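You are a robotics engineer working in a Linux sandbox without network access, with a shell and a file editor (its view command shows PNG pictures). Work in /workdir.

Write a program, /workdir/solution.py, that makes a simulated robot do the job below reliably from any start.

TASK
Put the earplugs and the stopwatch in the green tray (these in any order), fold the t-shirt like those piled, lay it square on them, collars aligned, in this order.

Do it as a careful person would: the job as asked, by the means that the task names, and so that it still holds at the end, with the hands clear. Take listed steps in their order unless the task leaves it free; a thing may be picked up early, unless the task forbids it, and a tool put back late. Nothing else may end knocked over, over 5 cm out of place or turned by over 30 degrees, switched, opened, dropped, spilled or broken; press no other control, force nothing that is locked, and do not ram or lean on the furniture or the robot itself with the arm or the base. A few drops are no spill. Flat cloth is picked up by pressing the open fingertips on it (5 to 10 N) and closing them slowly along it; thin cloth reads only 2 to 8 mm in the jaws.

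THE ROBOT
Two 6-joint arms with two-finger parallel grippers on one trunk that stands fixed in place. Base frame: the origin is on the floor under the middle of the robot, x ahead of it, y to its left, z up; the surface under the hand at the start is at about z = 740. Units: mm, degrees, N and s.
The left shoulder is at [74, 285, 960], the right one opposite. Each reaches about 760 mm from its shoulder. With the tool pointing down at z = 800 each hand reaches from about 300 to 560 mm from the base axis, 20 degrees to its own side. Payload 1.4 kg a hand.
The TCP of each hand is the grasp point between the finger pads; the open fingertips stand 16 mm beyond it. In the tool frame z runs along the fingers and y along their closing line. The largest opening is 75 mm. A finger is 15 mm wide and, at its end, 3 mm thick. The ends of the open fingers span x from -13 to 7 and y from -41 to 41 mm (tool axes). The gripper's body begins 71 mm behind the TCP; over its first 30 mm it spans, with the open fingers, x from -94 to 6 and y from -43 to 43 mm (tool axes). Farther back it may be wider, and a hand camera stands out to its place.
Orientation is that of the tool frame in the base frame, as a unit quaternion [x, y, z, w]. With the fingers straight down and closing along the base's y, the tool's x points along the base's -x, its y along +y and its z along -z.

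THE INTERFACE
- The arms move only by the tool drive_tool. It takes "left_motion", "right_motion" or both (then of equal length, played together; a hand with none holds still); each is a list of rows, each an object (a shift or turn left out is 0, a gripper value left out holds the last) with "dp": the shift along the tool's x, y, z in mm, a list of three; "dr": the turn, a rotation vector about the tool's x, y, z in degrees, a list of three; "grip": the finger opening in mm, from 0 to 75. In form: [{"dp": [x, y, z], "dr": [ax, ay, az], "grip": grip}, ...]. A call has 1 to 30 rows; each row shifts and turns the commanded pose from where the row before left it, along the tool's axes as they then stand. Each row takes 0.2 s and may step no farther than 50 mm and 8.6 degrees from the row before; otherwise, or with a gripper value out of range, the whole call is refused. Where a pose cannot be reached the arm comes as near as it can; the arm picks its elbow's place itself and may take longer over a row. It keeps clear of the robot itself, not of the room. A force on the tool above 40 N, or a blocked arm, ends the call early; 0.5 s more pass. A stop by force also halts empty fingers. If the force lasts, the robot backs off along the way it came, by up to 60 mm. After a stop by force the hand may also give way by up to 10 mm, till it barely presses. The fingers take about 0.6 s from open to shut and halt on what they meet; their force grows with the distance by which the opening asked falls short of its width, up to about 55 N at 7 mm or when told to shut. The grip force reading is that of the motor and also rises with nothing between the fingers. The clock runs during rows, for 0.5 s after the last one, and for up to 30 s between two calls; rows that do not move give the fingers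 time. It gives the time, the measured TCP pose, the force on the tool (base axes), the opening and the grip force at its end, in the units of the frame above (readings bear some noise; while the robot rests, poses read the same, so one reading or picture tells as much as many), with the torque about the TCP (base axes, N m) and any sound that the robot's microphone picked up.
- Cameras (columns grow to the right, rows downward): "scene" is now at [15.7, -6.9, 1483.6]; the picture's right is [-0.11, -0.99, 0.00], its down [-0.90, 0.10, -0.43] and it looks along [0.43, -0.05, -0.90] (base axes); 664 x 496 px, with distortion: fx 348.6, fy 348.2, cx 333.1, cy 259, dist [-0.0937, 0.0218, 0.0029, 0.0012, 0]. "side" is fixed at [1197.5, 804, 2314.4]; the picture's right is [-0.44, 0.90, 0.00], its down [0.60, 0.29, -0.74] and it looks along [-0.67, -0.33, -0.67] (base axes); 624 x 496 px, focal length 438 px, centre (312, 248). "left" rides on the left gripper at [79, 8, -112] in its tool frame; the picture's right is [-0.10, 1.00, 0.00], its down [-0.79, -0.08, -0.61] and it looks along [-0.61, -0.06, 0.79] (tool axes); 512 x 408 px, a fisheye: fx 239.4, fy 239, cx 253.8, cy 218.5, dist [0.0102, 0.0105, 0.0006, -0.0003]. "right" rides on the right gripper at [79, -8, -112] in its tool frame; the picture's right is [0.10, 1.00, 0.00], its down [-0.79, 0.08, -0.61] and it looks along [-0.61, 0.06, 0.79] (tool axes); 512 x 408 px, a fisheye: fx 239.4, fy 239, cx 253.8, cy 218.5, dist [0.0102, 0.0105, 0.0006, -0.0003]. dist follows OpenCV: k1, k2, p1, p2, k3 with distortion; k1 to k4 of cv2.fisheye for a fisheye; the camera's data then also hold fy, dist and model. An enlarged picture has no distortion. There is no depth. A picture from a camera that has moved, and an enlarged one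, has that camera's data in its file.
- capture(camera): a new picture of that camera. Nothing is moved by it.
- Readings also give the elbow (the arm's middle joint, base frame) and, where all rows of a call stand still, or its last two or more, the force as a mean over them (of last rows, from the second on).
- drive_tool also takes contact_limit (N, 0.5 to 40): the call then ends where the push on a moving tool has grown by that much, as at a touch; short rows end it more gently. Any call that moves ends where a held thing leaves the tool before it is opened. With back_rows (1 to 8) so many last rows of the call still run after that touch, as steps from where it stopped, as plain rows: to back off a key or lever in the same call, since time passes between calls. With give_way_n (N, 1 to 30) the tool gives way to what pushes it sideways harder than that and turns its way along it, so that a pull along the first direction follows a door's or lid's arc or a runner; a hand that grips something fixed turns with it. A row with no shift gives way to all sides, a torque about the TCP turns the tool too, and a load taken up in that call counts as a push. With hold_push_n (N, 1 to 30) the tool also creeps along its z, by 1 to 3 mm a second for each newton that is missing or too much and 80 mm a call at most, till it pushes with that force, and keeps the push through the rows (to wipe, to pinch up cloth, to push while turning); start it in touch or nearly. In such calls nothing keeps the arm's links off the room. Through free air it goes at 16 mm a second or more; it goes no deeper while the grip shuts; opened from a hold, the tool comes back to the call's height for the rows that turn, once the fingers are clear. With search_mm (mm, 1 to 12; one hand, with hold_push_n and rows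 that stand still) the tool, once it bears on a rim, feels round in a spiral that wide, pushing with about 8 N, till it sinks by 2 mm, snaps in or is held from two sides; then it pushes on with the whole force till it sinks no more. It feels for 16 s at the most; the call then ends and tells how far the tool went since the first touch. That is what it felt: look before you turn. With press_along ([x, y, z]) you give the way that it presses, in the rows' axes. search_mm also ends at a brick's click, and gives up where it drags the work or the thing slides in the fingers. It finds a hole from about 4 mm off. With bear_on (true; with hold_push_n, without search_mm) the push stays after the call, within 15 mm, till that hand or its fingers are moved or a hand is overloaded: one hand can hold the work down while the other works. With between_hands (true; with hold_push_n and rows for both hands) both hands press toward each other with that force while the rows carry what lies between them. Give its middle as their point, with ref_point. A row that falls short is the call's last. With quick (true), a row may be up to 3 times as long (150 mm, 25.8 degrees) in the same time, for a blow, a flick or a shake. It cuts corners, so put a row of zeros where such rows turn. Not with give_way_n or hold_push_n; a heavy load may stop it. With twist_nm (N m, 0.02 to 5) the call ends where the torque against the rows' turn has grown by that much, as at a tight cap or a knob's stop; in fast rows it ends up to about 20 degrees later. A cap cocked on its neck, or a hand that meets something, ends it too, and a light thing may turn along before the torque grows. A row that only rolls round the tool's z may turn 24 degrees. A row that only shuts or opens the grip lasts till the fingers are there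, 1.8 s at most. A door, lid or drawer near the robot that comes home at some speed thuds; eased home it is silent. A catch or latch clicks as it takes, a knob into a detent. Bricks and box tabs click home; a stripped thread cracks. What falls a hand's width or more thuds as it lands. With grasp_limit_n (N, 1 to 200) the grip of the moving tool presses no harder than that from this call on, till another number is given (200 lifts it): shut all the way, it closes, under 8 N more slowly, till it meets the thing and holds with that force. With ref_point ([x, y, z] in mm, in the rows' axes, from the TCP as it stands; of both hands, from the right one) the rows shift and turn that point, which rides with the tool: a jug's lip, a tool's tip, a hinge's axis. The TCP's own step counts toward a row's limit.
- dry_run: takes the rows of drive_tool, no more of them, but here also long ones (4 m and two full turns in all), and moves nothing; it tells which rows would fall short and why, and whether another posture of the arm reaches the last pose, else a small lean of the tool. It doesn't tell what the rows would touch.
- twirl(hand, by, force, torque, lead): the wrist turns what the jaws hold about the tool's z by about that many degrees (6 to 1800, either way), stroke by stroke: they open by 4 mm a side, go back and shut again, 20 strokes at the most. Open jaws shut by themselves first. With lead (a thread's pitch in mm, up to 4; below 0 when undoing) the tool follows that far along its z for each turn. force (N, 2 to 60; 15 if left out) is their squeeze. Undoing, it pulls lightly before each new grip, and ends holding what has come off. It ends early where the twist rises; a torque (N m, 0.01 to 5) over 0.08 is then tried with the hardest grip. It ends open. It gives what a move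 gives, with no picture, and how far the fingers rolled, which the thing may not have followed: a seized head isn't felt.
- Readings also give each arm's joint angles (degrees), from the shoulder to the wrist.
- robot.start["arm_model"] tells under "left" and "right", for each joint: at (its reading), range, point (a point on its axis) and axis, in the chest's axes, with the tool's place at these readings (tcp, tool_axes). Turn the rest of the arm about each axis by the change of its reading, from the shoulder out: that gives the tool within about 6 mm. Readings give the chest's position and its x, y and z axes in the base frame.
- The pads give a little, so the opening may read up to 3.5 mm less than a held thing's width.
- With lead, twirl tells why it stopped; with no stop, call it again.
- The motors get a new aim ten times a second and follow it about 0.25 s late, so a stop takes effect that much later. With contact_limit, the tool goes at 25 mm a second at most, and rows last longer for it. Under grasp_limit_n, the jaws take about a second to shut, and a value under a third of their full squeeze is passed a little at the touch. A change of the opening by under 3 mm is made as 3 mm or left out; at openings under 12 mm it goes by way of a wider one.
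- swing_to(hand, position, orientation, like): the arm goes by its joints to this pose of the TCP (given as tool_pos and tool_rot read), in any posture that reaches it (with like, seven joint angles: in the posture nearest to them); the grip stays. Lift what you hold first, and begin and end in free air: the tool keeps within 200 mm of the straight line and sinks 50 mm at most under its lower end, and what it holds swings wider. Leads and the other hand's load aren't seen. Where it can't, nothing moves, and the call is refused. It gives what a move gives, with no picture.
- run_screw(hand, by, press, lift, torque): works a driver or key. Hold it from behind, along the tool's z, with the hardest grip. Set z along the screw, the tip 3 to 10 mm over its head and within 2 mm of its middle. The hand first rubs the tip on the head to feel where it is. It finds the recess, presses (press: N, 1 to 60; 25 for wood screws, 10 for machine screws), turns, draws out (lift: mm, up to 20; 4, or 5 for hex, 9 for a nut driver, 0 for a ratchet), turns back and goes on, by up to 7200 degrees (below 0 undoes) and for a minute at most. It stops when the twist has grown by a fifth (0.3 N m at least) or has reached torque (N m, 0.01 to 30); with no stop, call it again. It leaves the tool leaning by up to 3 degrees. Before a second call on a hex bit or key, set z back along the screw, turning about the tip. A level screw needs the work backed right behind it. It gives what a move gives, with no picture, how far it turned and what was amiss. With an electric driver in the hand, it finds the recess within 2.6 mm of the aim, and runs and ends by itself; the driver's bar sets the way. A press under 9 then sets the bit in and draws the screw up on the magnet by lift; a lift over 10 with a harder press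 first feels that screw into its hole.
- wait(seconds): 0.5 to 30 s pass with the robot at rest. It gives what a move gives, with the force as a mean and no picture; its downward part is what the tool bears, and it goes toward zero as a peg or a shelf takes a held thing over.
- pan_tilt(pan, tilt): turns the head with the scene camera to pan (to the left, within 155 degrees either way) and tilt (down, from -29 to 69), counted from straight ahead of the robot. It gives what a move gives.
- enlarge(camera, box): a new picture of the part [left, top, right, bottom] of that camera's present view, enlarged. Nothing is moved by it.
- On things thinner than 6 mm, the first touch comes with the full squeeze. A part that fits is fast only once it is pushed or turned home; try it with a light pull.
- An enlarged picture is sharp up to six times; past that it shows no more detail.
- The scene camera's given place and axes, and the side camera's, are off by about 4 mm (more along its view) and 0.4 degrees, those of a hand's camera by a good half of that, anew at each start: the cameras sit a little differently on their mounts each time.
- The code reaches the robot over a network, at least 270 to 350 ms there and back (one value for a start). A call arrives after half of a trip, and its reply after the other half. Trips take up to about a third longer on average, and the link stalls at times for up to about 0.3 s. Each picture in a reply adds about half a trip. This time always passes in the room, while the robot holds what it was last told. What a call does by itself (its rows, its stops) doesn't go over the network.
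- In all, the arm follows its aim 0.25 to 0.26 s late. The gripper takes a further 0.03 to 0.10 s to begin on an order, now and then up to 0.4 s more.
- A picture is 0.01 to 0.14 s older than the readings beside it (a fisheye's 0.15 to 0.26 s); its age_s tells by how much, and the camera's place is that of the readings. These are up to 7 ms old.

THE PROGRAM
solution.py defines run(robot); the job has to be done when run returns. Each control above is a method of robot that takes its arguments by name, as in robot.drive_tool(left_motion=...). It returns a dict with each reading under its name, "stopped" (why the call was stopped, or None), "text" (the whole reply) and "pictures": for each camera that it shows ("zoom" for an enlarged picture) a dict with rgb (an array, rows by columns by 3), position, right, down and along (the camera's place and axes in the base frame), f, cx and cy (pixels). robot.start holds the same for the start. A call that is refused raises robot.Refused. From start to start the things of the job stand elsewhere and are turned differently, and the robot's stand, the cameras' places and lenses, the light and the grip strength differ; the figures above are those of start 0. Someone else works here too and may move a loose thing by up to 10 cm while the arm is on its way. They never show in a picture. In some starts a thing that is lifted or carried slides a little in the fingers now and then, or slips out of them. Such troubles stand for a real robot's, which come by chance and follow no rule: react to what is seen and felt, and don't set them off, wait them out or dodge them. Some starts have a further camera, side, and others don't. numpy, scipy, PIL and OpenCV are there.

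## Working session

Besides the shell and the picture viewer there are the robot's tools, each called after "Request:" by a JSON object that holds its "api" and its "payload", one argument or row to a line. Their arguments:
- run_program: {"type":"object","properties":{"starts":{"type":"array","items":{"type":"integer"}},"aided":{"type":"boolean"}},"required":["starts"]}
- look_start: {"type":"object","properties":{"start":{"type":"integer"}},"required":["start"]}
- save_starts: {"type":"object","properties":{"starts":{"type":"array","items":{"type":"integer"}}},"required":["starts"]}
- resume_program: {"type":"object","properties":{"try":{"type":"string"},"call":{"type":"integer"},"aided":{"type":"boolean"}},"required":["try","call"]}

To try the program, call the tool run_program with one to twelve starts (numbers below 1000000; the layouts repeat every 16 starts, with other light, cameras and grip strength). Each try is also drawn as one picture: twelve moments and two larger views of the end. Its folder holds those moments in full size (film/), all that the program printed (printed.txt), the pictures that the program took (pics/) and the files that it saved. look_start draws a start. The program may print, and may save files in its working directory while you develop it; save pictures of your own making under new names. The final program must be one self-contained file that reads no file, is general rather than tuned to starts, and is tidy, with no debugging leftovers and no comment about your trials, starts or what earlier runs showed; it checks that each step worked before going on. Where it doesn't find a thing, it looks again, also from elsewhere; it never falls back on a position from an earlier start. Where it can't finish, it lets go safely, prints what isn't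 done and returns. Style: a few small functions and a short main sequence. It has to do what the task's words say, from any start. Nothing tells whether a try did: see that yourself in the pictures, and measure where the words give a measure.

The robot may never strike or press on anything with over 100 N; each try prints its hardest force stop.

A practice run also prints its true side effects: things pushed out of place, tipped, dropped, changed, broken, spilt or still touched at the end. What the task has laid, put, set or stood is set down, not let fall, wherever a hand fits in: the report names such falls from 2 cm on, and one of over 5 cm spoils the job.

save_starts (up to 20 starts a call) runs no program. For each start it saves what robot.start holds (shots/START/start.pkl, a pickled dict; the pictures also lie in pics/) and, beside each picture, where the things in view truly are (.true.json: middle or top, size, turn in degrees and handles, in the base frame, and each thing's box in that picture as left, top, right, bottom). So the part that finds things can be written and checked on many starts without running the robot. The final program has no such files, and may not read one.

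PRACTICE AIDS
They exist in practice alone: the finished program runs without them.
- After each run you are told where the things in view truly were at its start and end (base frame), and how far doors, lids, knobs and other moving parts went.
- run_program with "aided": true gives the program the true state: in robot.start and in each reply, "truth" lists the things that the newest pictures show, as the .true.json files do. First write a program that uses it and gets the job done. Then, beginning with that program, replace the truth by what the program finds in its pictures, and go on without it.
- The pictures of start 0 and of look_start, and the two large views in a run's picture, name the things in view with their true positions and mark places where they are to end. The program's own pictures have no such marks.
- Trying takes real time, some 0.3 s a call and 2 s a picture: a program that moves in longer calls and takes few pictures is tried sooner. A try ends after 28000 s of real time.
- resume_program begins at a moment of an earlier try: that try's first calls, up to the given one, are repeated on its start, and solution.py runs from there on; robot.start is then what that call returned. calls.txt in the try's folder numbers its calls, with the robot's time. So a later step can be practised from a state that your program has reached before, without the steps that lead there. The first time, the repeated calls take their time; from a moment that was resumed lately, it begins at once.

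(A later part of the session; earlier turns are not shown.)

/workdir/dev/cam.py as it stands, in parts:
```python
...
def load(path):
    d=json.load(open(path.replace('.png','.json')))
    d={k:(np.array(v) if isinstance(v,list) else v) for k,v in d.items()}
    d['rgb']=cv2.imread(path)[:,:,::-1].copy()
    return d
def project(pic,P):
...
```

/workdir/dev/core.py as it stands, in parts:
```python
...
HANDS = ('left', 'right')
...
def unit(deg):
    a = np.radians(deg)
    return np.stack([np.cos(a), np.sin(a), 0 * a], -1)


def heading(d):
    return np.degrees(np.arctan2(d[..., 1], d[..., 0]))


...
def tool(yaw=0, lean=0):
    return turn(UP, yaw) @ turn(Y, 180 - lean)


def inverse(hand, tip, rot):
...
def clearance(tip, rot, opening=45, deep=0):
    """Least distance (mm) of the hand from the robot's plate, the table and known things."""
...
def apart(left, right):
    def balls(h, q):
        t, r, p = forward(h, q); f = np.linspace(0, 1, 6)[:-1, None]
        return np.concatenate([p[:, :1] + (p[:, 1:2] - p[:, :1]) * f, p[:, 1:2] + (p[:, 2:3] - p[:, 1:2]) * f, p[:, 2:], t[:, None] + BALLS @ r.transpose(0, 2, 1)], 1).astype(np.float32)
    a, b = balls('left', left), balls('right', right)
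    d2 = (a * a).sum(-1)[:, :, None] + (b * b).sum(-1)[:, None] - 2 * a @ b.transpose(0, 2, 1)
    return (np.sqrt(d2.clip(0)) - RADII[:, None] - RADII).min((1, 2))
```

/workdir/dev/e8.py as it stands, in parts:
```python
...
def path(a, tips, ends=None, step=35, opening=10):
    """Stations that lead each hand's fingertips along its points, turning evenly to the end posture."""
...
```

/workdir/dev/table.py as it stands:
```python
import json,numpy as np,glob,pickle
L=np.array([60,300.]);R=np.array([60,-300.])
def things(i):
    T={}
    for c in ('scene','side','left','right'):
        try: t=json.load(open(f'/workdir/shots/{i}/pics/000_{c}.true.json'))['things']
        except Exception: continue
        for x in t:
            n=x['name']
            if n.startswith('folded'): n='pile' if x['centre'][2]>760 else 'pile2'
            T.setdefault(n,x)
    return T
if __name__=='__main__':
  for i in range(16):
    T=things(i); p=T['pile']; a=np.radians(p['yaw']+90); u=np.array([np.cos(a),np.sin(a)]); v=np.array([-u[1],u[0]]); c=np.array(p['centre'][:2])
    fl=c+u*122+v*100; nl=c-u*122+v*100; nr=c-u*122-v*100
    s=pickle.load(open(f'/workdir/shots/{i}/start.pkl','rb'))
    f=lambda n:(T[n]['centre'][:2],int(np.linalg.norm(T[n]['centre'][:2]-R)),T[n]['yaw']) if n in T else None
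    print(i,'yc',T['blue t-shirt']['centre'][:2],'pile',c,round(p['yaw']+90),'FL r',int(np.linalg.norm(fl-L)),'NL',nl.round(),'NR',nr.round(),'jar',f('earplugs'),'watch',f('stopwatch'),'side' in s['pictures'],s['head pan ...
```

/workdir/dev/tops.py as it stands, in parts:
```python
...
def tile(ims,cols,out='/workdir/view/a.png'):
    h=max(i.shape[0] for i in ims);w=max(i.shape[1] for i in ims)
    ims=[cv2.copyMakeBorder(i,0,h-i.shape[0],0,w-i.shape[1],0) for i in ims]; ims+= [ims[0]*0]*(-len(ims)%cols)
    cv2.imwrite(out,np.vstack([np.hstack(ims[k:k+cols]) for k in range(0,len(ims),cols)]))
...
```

View /workdir/view/a.png

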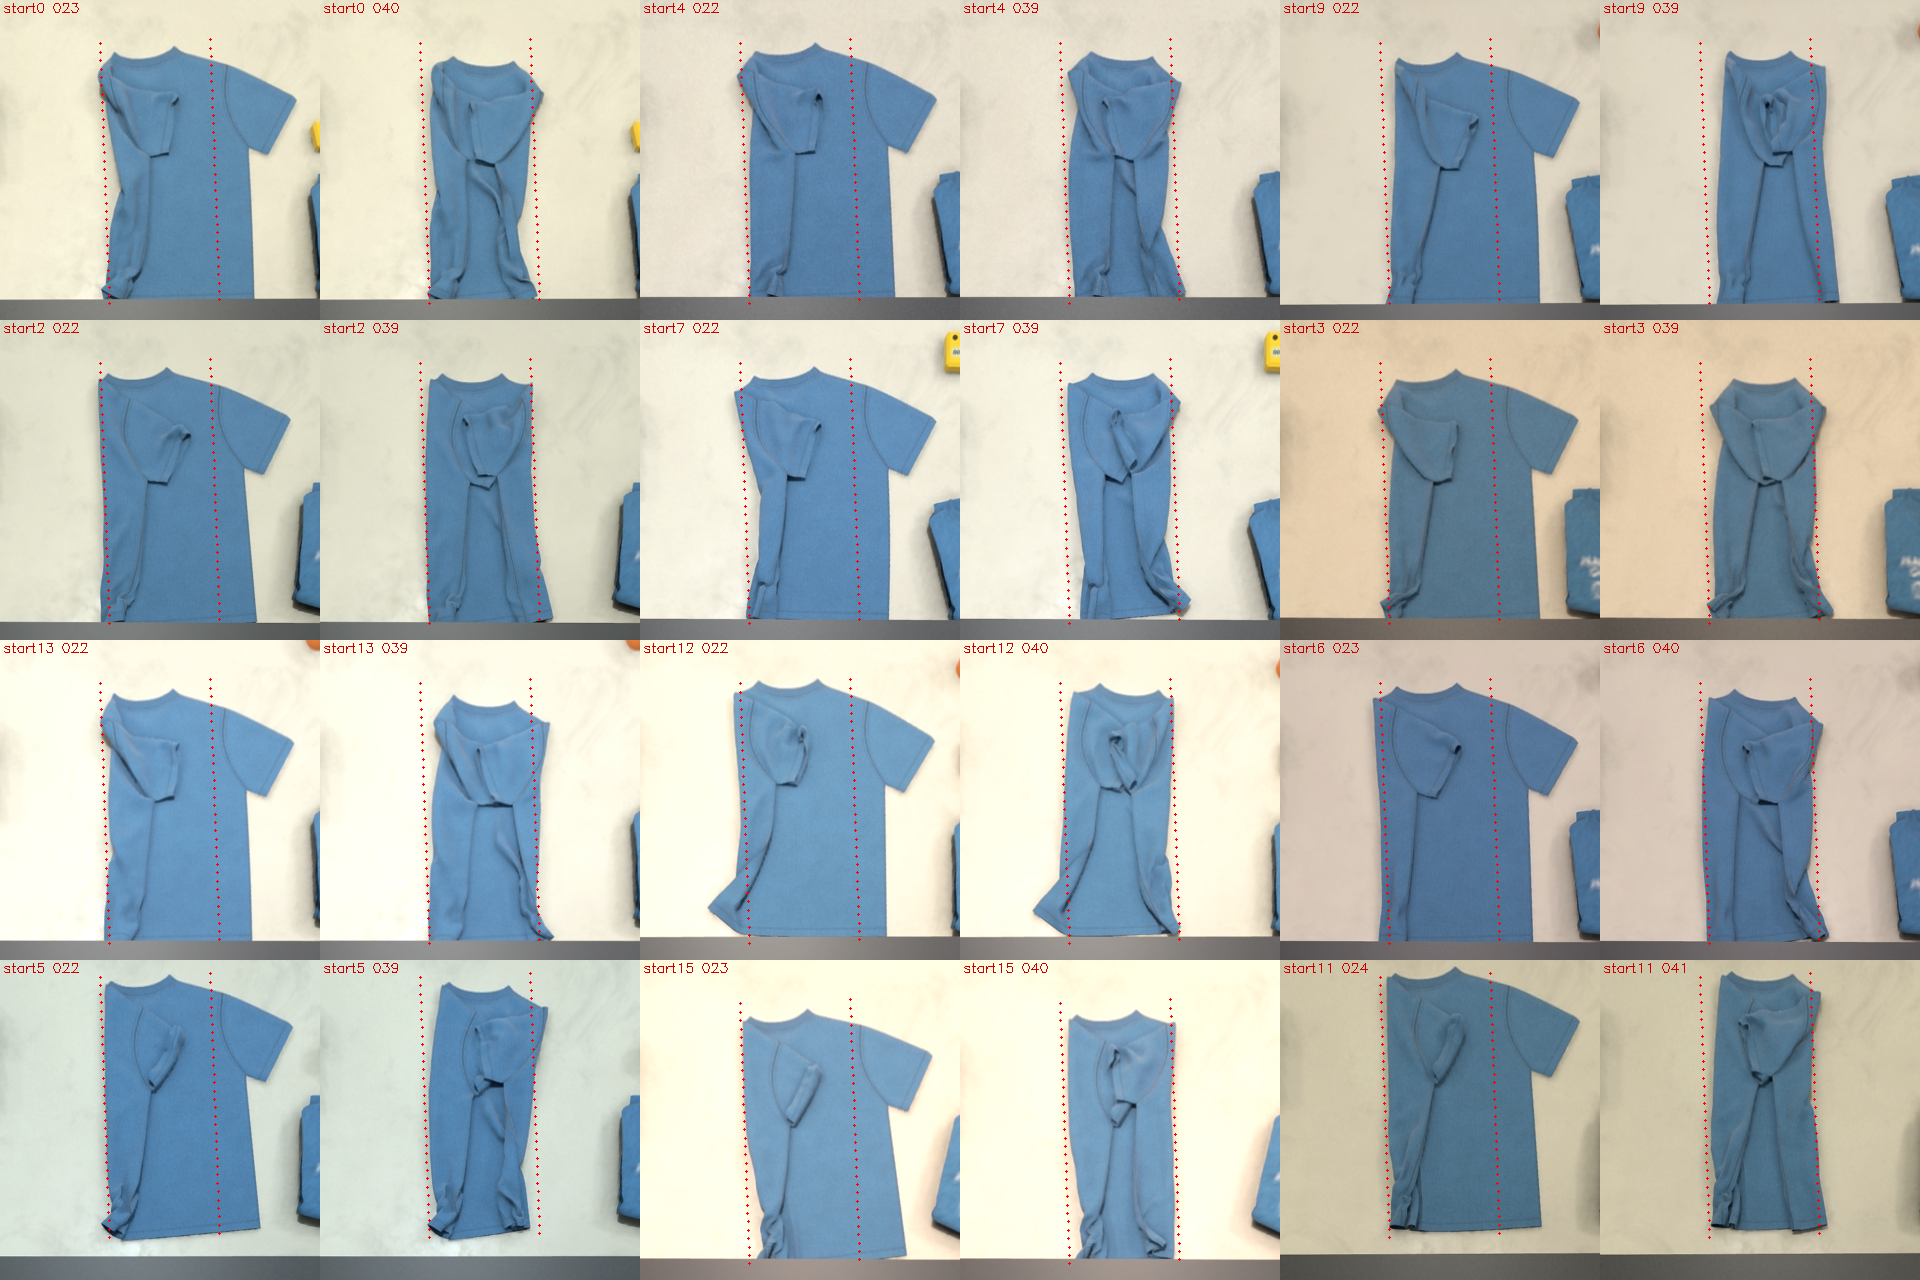

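```bash
cd /workdir; python3 dev/tops.py 008 6 320 1 0 2 13 14 4 7 12 5 9 3 6 15; cp view/a.png view/b.png; python3 dev/tops.py 009 6 320 3,4,6 2 6 11 5
```

```text
(no output)
```

View /workdir/view/b.png

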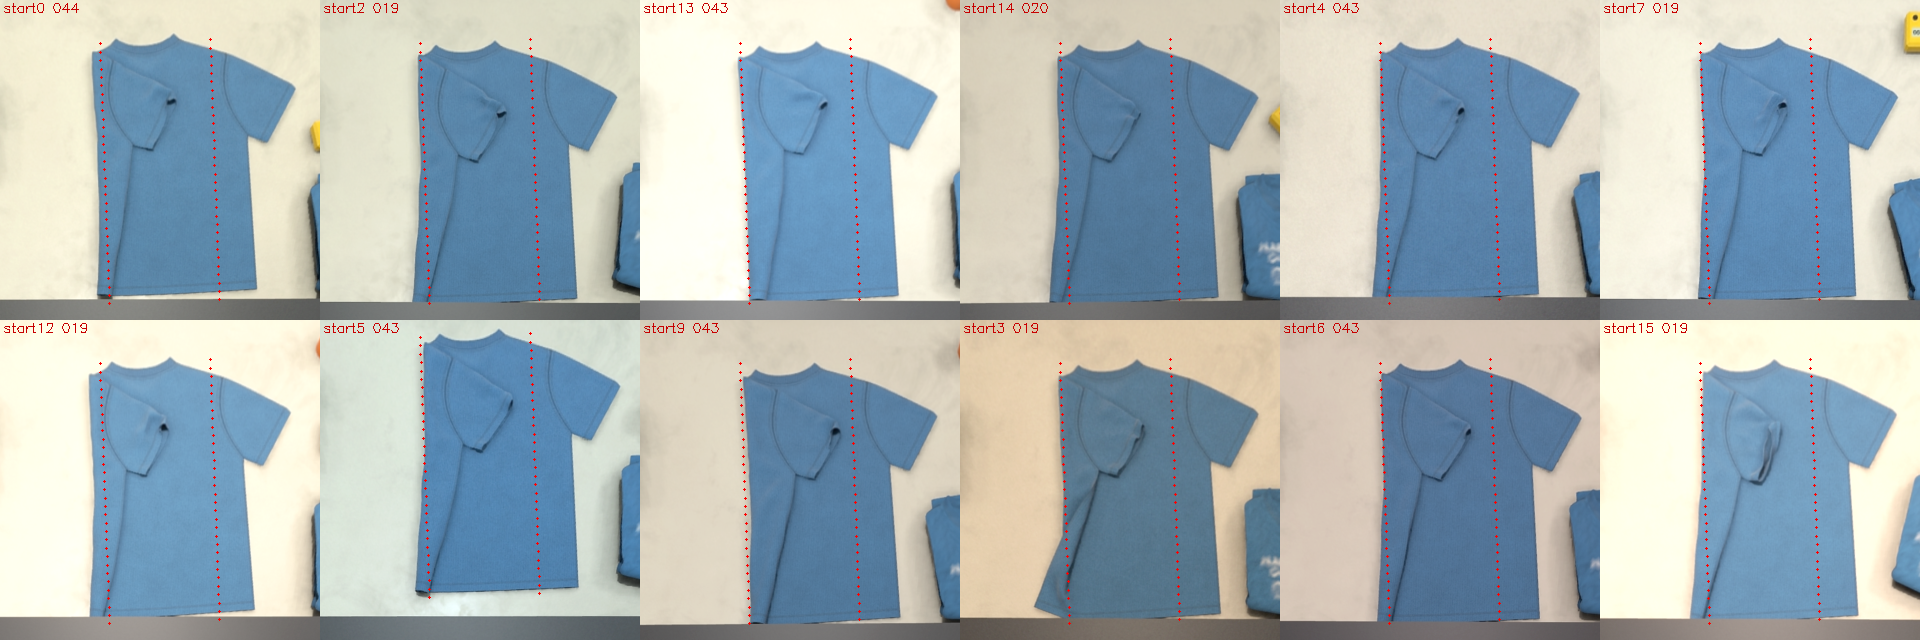

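View /workdir/view/a.png

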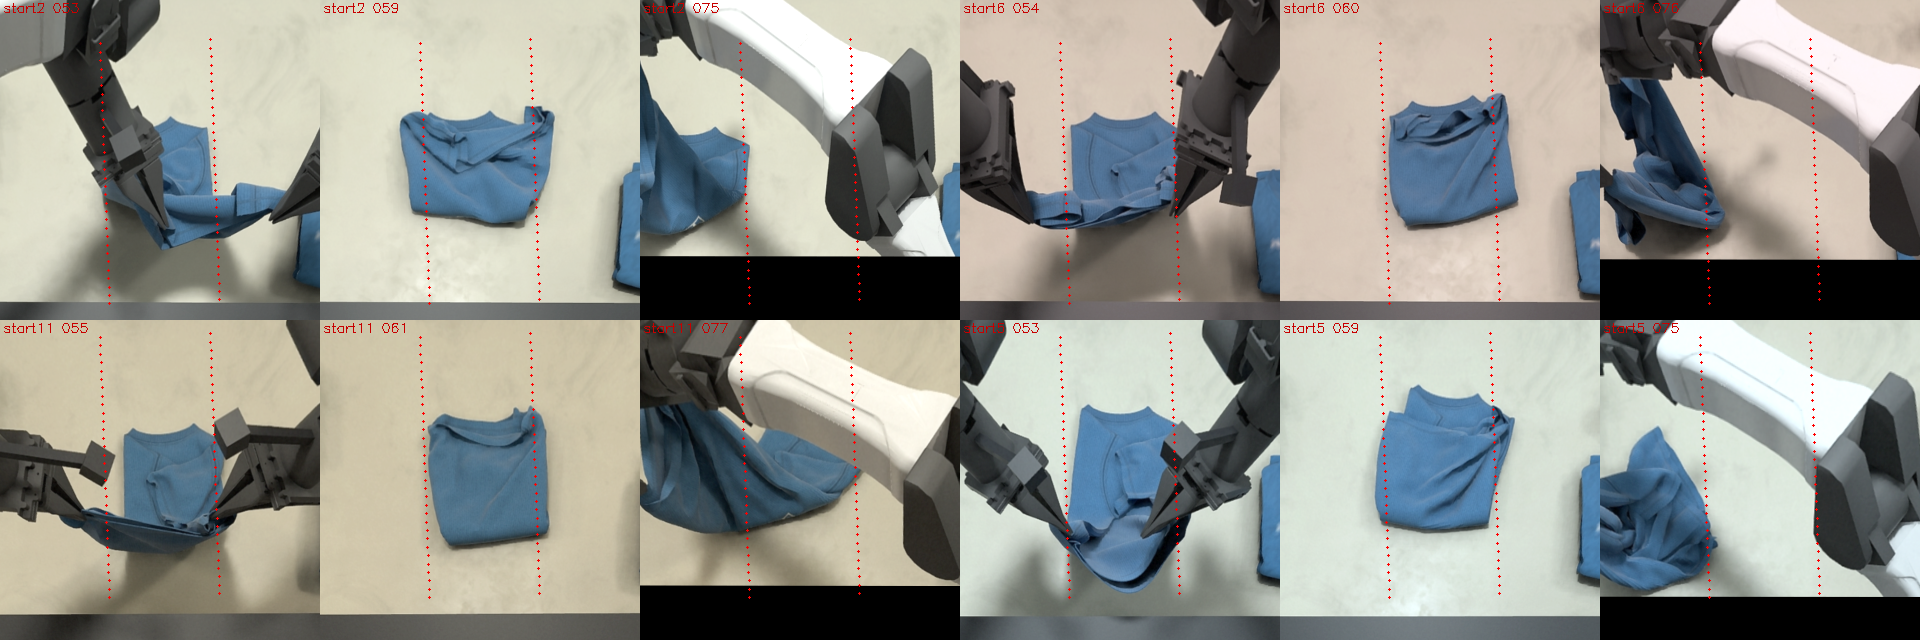

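```bash
cd /workdir; cat > dev/piles.py <<'E'
"""plan views of the last zoom at the pile: RUN COLS SIZE starts..."""
import sys,glob,cv2,numpy as np
sys.path.insert(0,'/workdir/dev')
from cam import load,project
from table import things
from tops import tile
def view(f,i,size,z=797):
    p=things(i%16)['pile']; a=np.radians(p['yaw']+90); u=np.array([np.cos(a),np.sin(a)]); v=np.array([-u[1],u[0]]); c=np.array(p['centre'][:2])
    g=np.linspace(190,-190,size); A,B=np.meshgrid(g,g,indexing='ij'); xy=c+A[...,None]*u+B[...,None]*v
    pic=load(f); uv=project(pic,np.dstack([xy,0*A+z])).astype(np.float32)
    im=cv2.remap(pic['rgb'],uv[...,0],uv[...,1],cv2.INTER_CUBIC)[:,:,::-1]
    im=np.clip((im/255.)**.7*280,0,255).astype(np.uint8).copy(); s=size/380
    cv2.rectangle(im,(int(82.5*s),int(68*s)),(int(297.5*s),int(312*s)),(0,0,255),1)
    cv2.putText(im,f.split('/')[-3][4:],(3,12),0,.45,(0,0,200)); return im
if __name__=='__main__':
    tile([view(sorted(glob.glob(f'/workdir/runs/{sys.argv[1]}_start{s}/pics/*_zoom.png'))[-1],int(s),int(sys.argv[3])) for s in sys.argv[4:]],int(sys.argv[2]))
E
python3 dev/tops.py 008 6 320 3 0 2 13 14 4 12 5 9 3 6 15; cp view/a.png view/b.png; python3 dev/piles.py 008 6 320 0 2 13 14 4 12 5 9 3 6 15; python3 -c "
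import cv2,numpy as np
cv2.imwrite('view/a.png',np.vstack([cv2.imread('view/b.png'),cv2.imread('view/a.png')]))"
```

```text
(no output)
```

View /workdir/view/a.png

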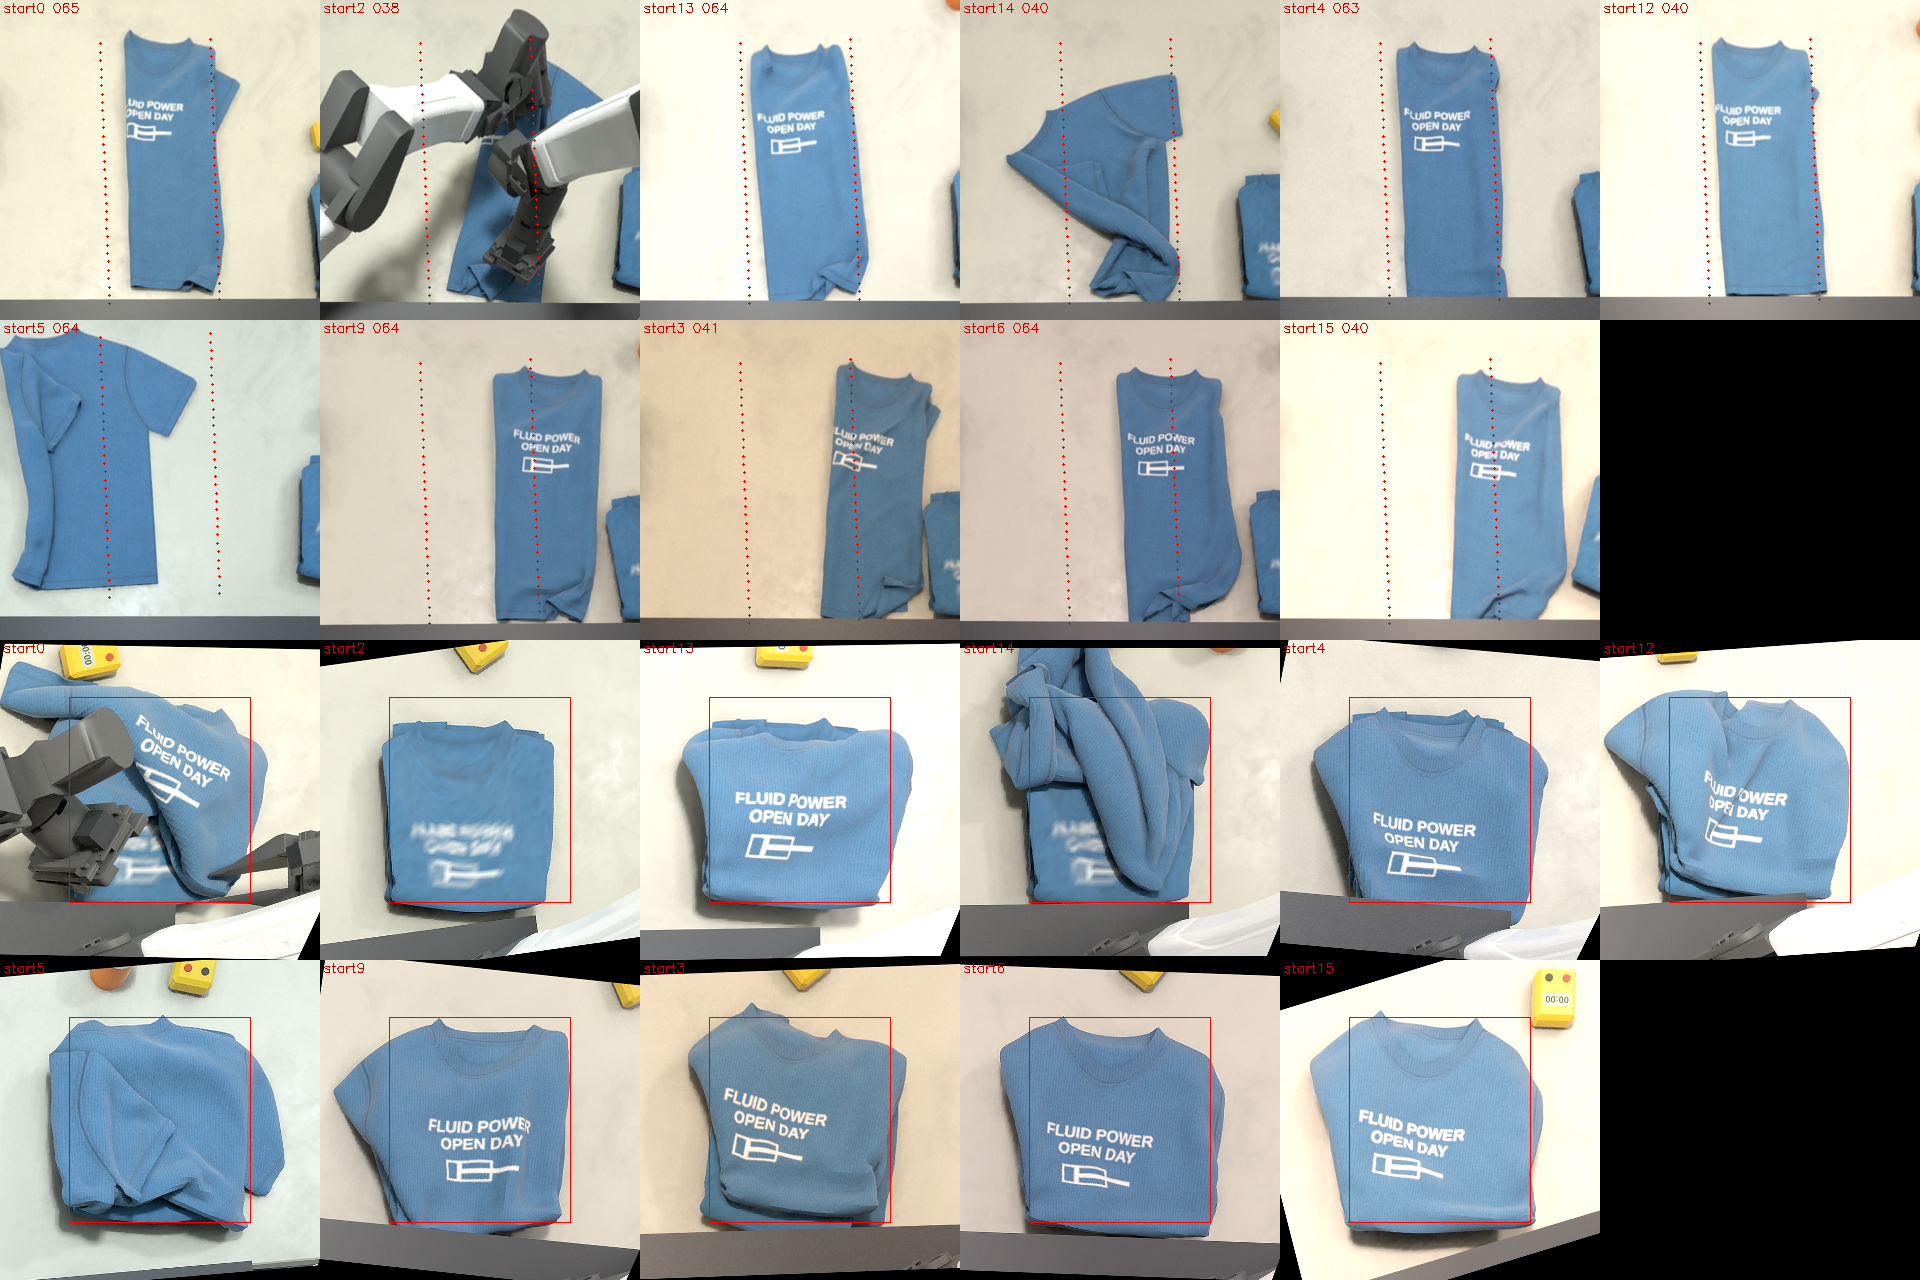

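```bash
cd /workdir; cat > /tmp/f5.py <<'E'
exec(open('/workdir/dev/core.py').read())
def cands(h,p,yaw0,tw):
    off,leans=(g.ravel() for g in np.meshgrid(np.r_[np.arange(-tw,tw+1,7.5),180+np.arange(-tw,tw+1,7.5)],np.arange(-40,47,6.)))
    rots=tool(yaw0+off,leans); q,room=inverse(h,p,rots)
    ok=(room>4)&(clearance(p,rots,45,28)>6)&(q[:,2]>45); return (yaw0+off)[ok],leans[ok],q[ok]
for xc in (400,440):
 for y in (-125,-25,35,85,185):
  for far in HANDS:
    nearh=HANDS[far=='left']; res=[]
    for al in (0,15,30):
      for tw in (15,30):
        sg=-1 if far=='left' else 1
        u=unit(-sg*al*-1.*-1) if False else unit(-sg*al*1.); c=np.array([xc,y,742.])
        ya,la,qa=cands(far,c+u*95,heading(u),tw); yb,lb,qb=cands(nearh,c-u*95,heading(u),tw)
        if not len(ya) or not len(yb): res.append('         -        '); continue
        A,B=(g.ravel() for g in np.meshgrid(range(len(ya)),range(len(yb)),indexing='ij'))
        ap=apart(**{far:qa[A],nearh:qb[B]}); i=(np.minimum(ap,80)-.1*(abs(la[A])+abs(lb[B]))).argmax()
        res.append('%4d/%3d %4d/%3d:%3d'%(ya[A[i]],la[A[i]],yb[B[i]],lb[B[i]],ap[i]))
    print(xc,'%4d'%y,far[0],'|'.join(res))
E
python3 /tmp/f5.py; python3 - <<'E'
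import json,glob
for d in ['runs/004_start0','runs/002_start4','runs/009_start11','runs/009_start0']:
    try: L=json.load(open('/workdir/'+d+'/log.json'))
    except Exception as e: print(d,e); continue
    p=L[0]; o=[]
    for l in L[1:]:
        if l['t']!=p['t'] and 'wall' in l: o.append('%s %.0f/%.0f'%(l['tag'],l['t']-p['t'],l['wall']-p['wall']))
        p=l
    print(d,' '.join(o))
E
```

```text
400 -125 l  -15/ 44   15/ 14:  5| -30/ 38  150/-16: 39|   0/ 44   30/ 20:  9| -15/ 38   45/ 44: 65|  14/ 44   45/ 44: 25|   0/ 38   60/ 44: 65
400 -125 r   15/ 26  195/-16: 36|  30/ 26  195/-16: 54|   0/  2  -30/ 20: 27|  15/  2  -45/ 44: 80| -45/-10  -37/ 38: 80| -60/-22  -22/ 14: 81
400  -25 l  -15/ 26  165/-16: 36| -30/ 20  157/-16: 56| 210/-10   30/ 20: 19| -15/ 38   45/ 44: 65| 217/ -4   45/ 44: 72| 217/ -4   45/ 44: 72
400  -25 r   15/ 26  195/-16: 36|  30/ 20  202/-16: 56| 150/-16  -30/ 20: 10|  15/ 14  -45/ 44: 68| 142/  2  -45/ 44: 80| -60/-16  -37/ 26: 80
400   35 l  -15/ 26  165/-16: 36| -30/ 20  157/-16: 56| 210/-16   30/ 20: 10| 217/  8   45/ 44: 75| 217/  2   45/ 44: 80|  60/-16   29/ 26: 82
400   35 r   15/ 26  195/-16: 36|  30/ 26  195/-16: 54| 150/-16  -30/ 20: 10|  15/ 38  -45/ 44: 65| 142/ -4  -45/ 44: 72| 142/ -4  -45/ 44: 72
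400   85 l  -15/ 26  165/-16: 36| -30/ 20  157/-16: 56|  30/  2    0/ 14: 19| -15/  8   45/ 44: 74|  45/-10   37/ 38: 80|  60/-22   22/ 14: 81
400   85 r   15/ 32  195/-16: 30|  30/ 32  202/-16: 45|   0/ 44  -30/ 20:  9|  15/ 38  -45/ 44: 65| 157/-16  -45/ 44: 55|   0/ 38  -60/ 44: 65
400  185 l          -        |         -        |   0/ 26  180/-16: 36| -15/  2   45/ 44: 80|  37/-10   37/ 38: 80|  60/-22   22/ 14: 81
400  185 r          -        |         -        |         -        |         -        |         -        |         -        
440 -125 l          -        | -30/ 44   30/ 44: 63|         -        | -15/ 44   45/ 44: 63|         -        |   0/ 44   60/ 44: 63
440 -125 r  -15/ 26  195/-34: 56|  30/ 26  187/-34: 78| -30/ 14    0/ 44: 45| 135/ -4  187/-34: 85| 135/-10  -29/ 44: 68| -60/  2  -14/ 44: 81
440  -25 l  -15/ 32  165/-34: 43| -30/ 32  165/-34: 64|   0/ 32   30/ 44: 32| -15/ 38   45/ 44: 65| 210/-16   29/ 44: 58|   0/ 38   60/ 44: 65
440  -25 r   15/ 26  187/-34: 56|  30/ 26  187/-34: 78|   0/ 20  -30/ 44: 37|  15/ 20  187/-34: 73| 142/ -4  -37/ 44: 76| 142/ -4  -37/ 44: 76
440   35 l   15/ 26  165/-34: 56| -30/ 26  172/-34: 78|   0/ 20   30/ 44: 37| -15/ 20  172/-34: 73| 217/ -4   37/ 44: 76| 217/ -4   37/ 44: 76
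440   35 r   15/ 32  195/-34: 43|  30/ 32  195/-34: 64|   0/ 32  -30/ 44: 32|  15/ 38  -45/ 44: 65| 150/-22  -29/ 44: 40|   0/ 38  -60/ 44: 65
440   85 l   15/ 26  165/-34: 56|  30/ 26  172/-34: 79|   0/ 14   30/ 44: 45| 225/ -4  165/-34: 83| 225/  2   29/ 44: 79| 232/  2   29/ 44: 80
440   85 r   15/ 44  -15/ 44: 25|  30/ 38  -30/ 44: 65|   0/ 38  -30/ 44: 30|  15/ 38  -45/ 44: 65| -14/ 44  -45/ 44: 25|   0/ 38  -60/ 44: 65
440  185 l  -15/  8   15/ 44: 57| -30/  8   30/ 44: 74|  30/  8  180/-34: 56|  45/ 26  180/-34: 79|  45/  2   14/ 44: 68|  60/ -4    7/ 38: 81
440  185 r          -        |         -        |         -        |         -        |         -        |         -        
runs/004_start0 [Errno 2] No such file or directory: '/workdir/runs/004_start0/log.json'
runs/002_start4 [Errno 2] No such file or directory: '/workdir/runs/002_start4/log.json'
runs/009_start11 hover 3/8 low 1/3 press 2/13 close 4/59 side 5/92 away 3/38 travel 6/13 travel 6/10 hover 3/8 low 1/2 press 2/11 close 4/57 side 5/72 away 3/38 travel 7/7 travel 6/9 hover 3/9 low 1/10 press 2/17 close 4/49 lift 4/44 hem 5/52 away 3/27 travel 5/11 travel 7/8 hover 3/8 low 1/10 press 2/14 close 4/53 lift 4/45 carry 4/49 lay 5/49 away 3/33 travel 6/10 travel 6/9 hover 3/7 low 1/3 press 2/16 close 4/73 lift 4/64 carry 5/86 lay 6/52 away 3/20 travel 7/6
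runs/009_start0 hover 2/9 low 1/2 press 2/9 close 3/49 side 5/73 away 3/43 travel 6/11 travel 8/13 hover 2/7 low 1/6 press 2/16 close 3/56 side 5/81 away 3/42 travel 6/5
```

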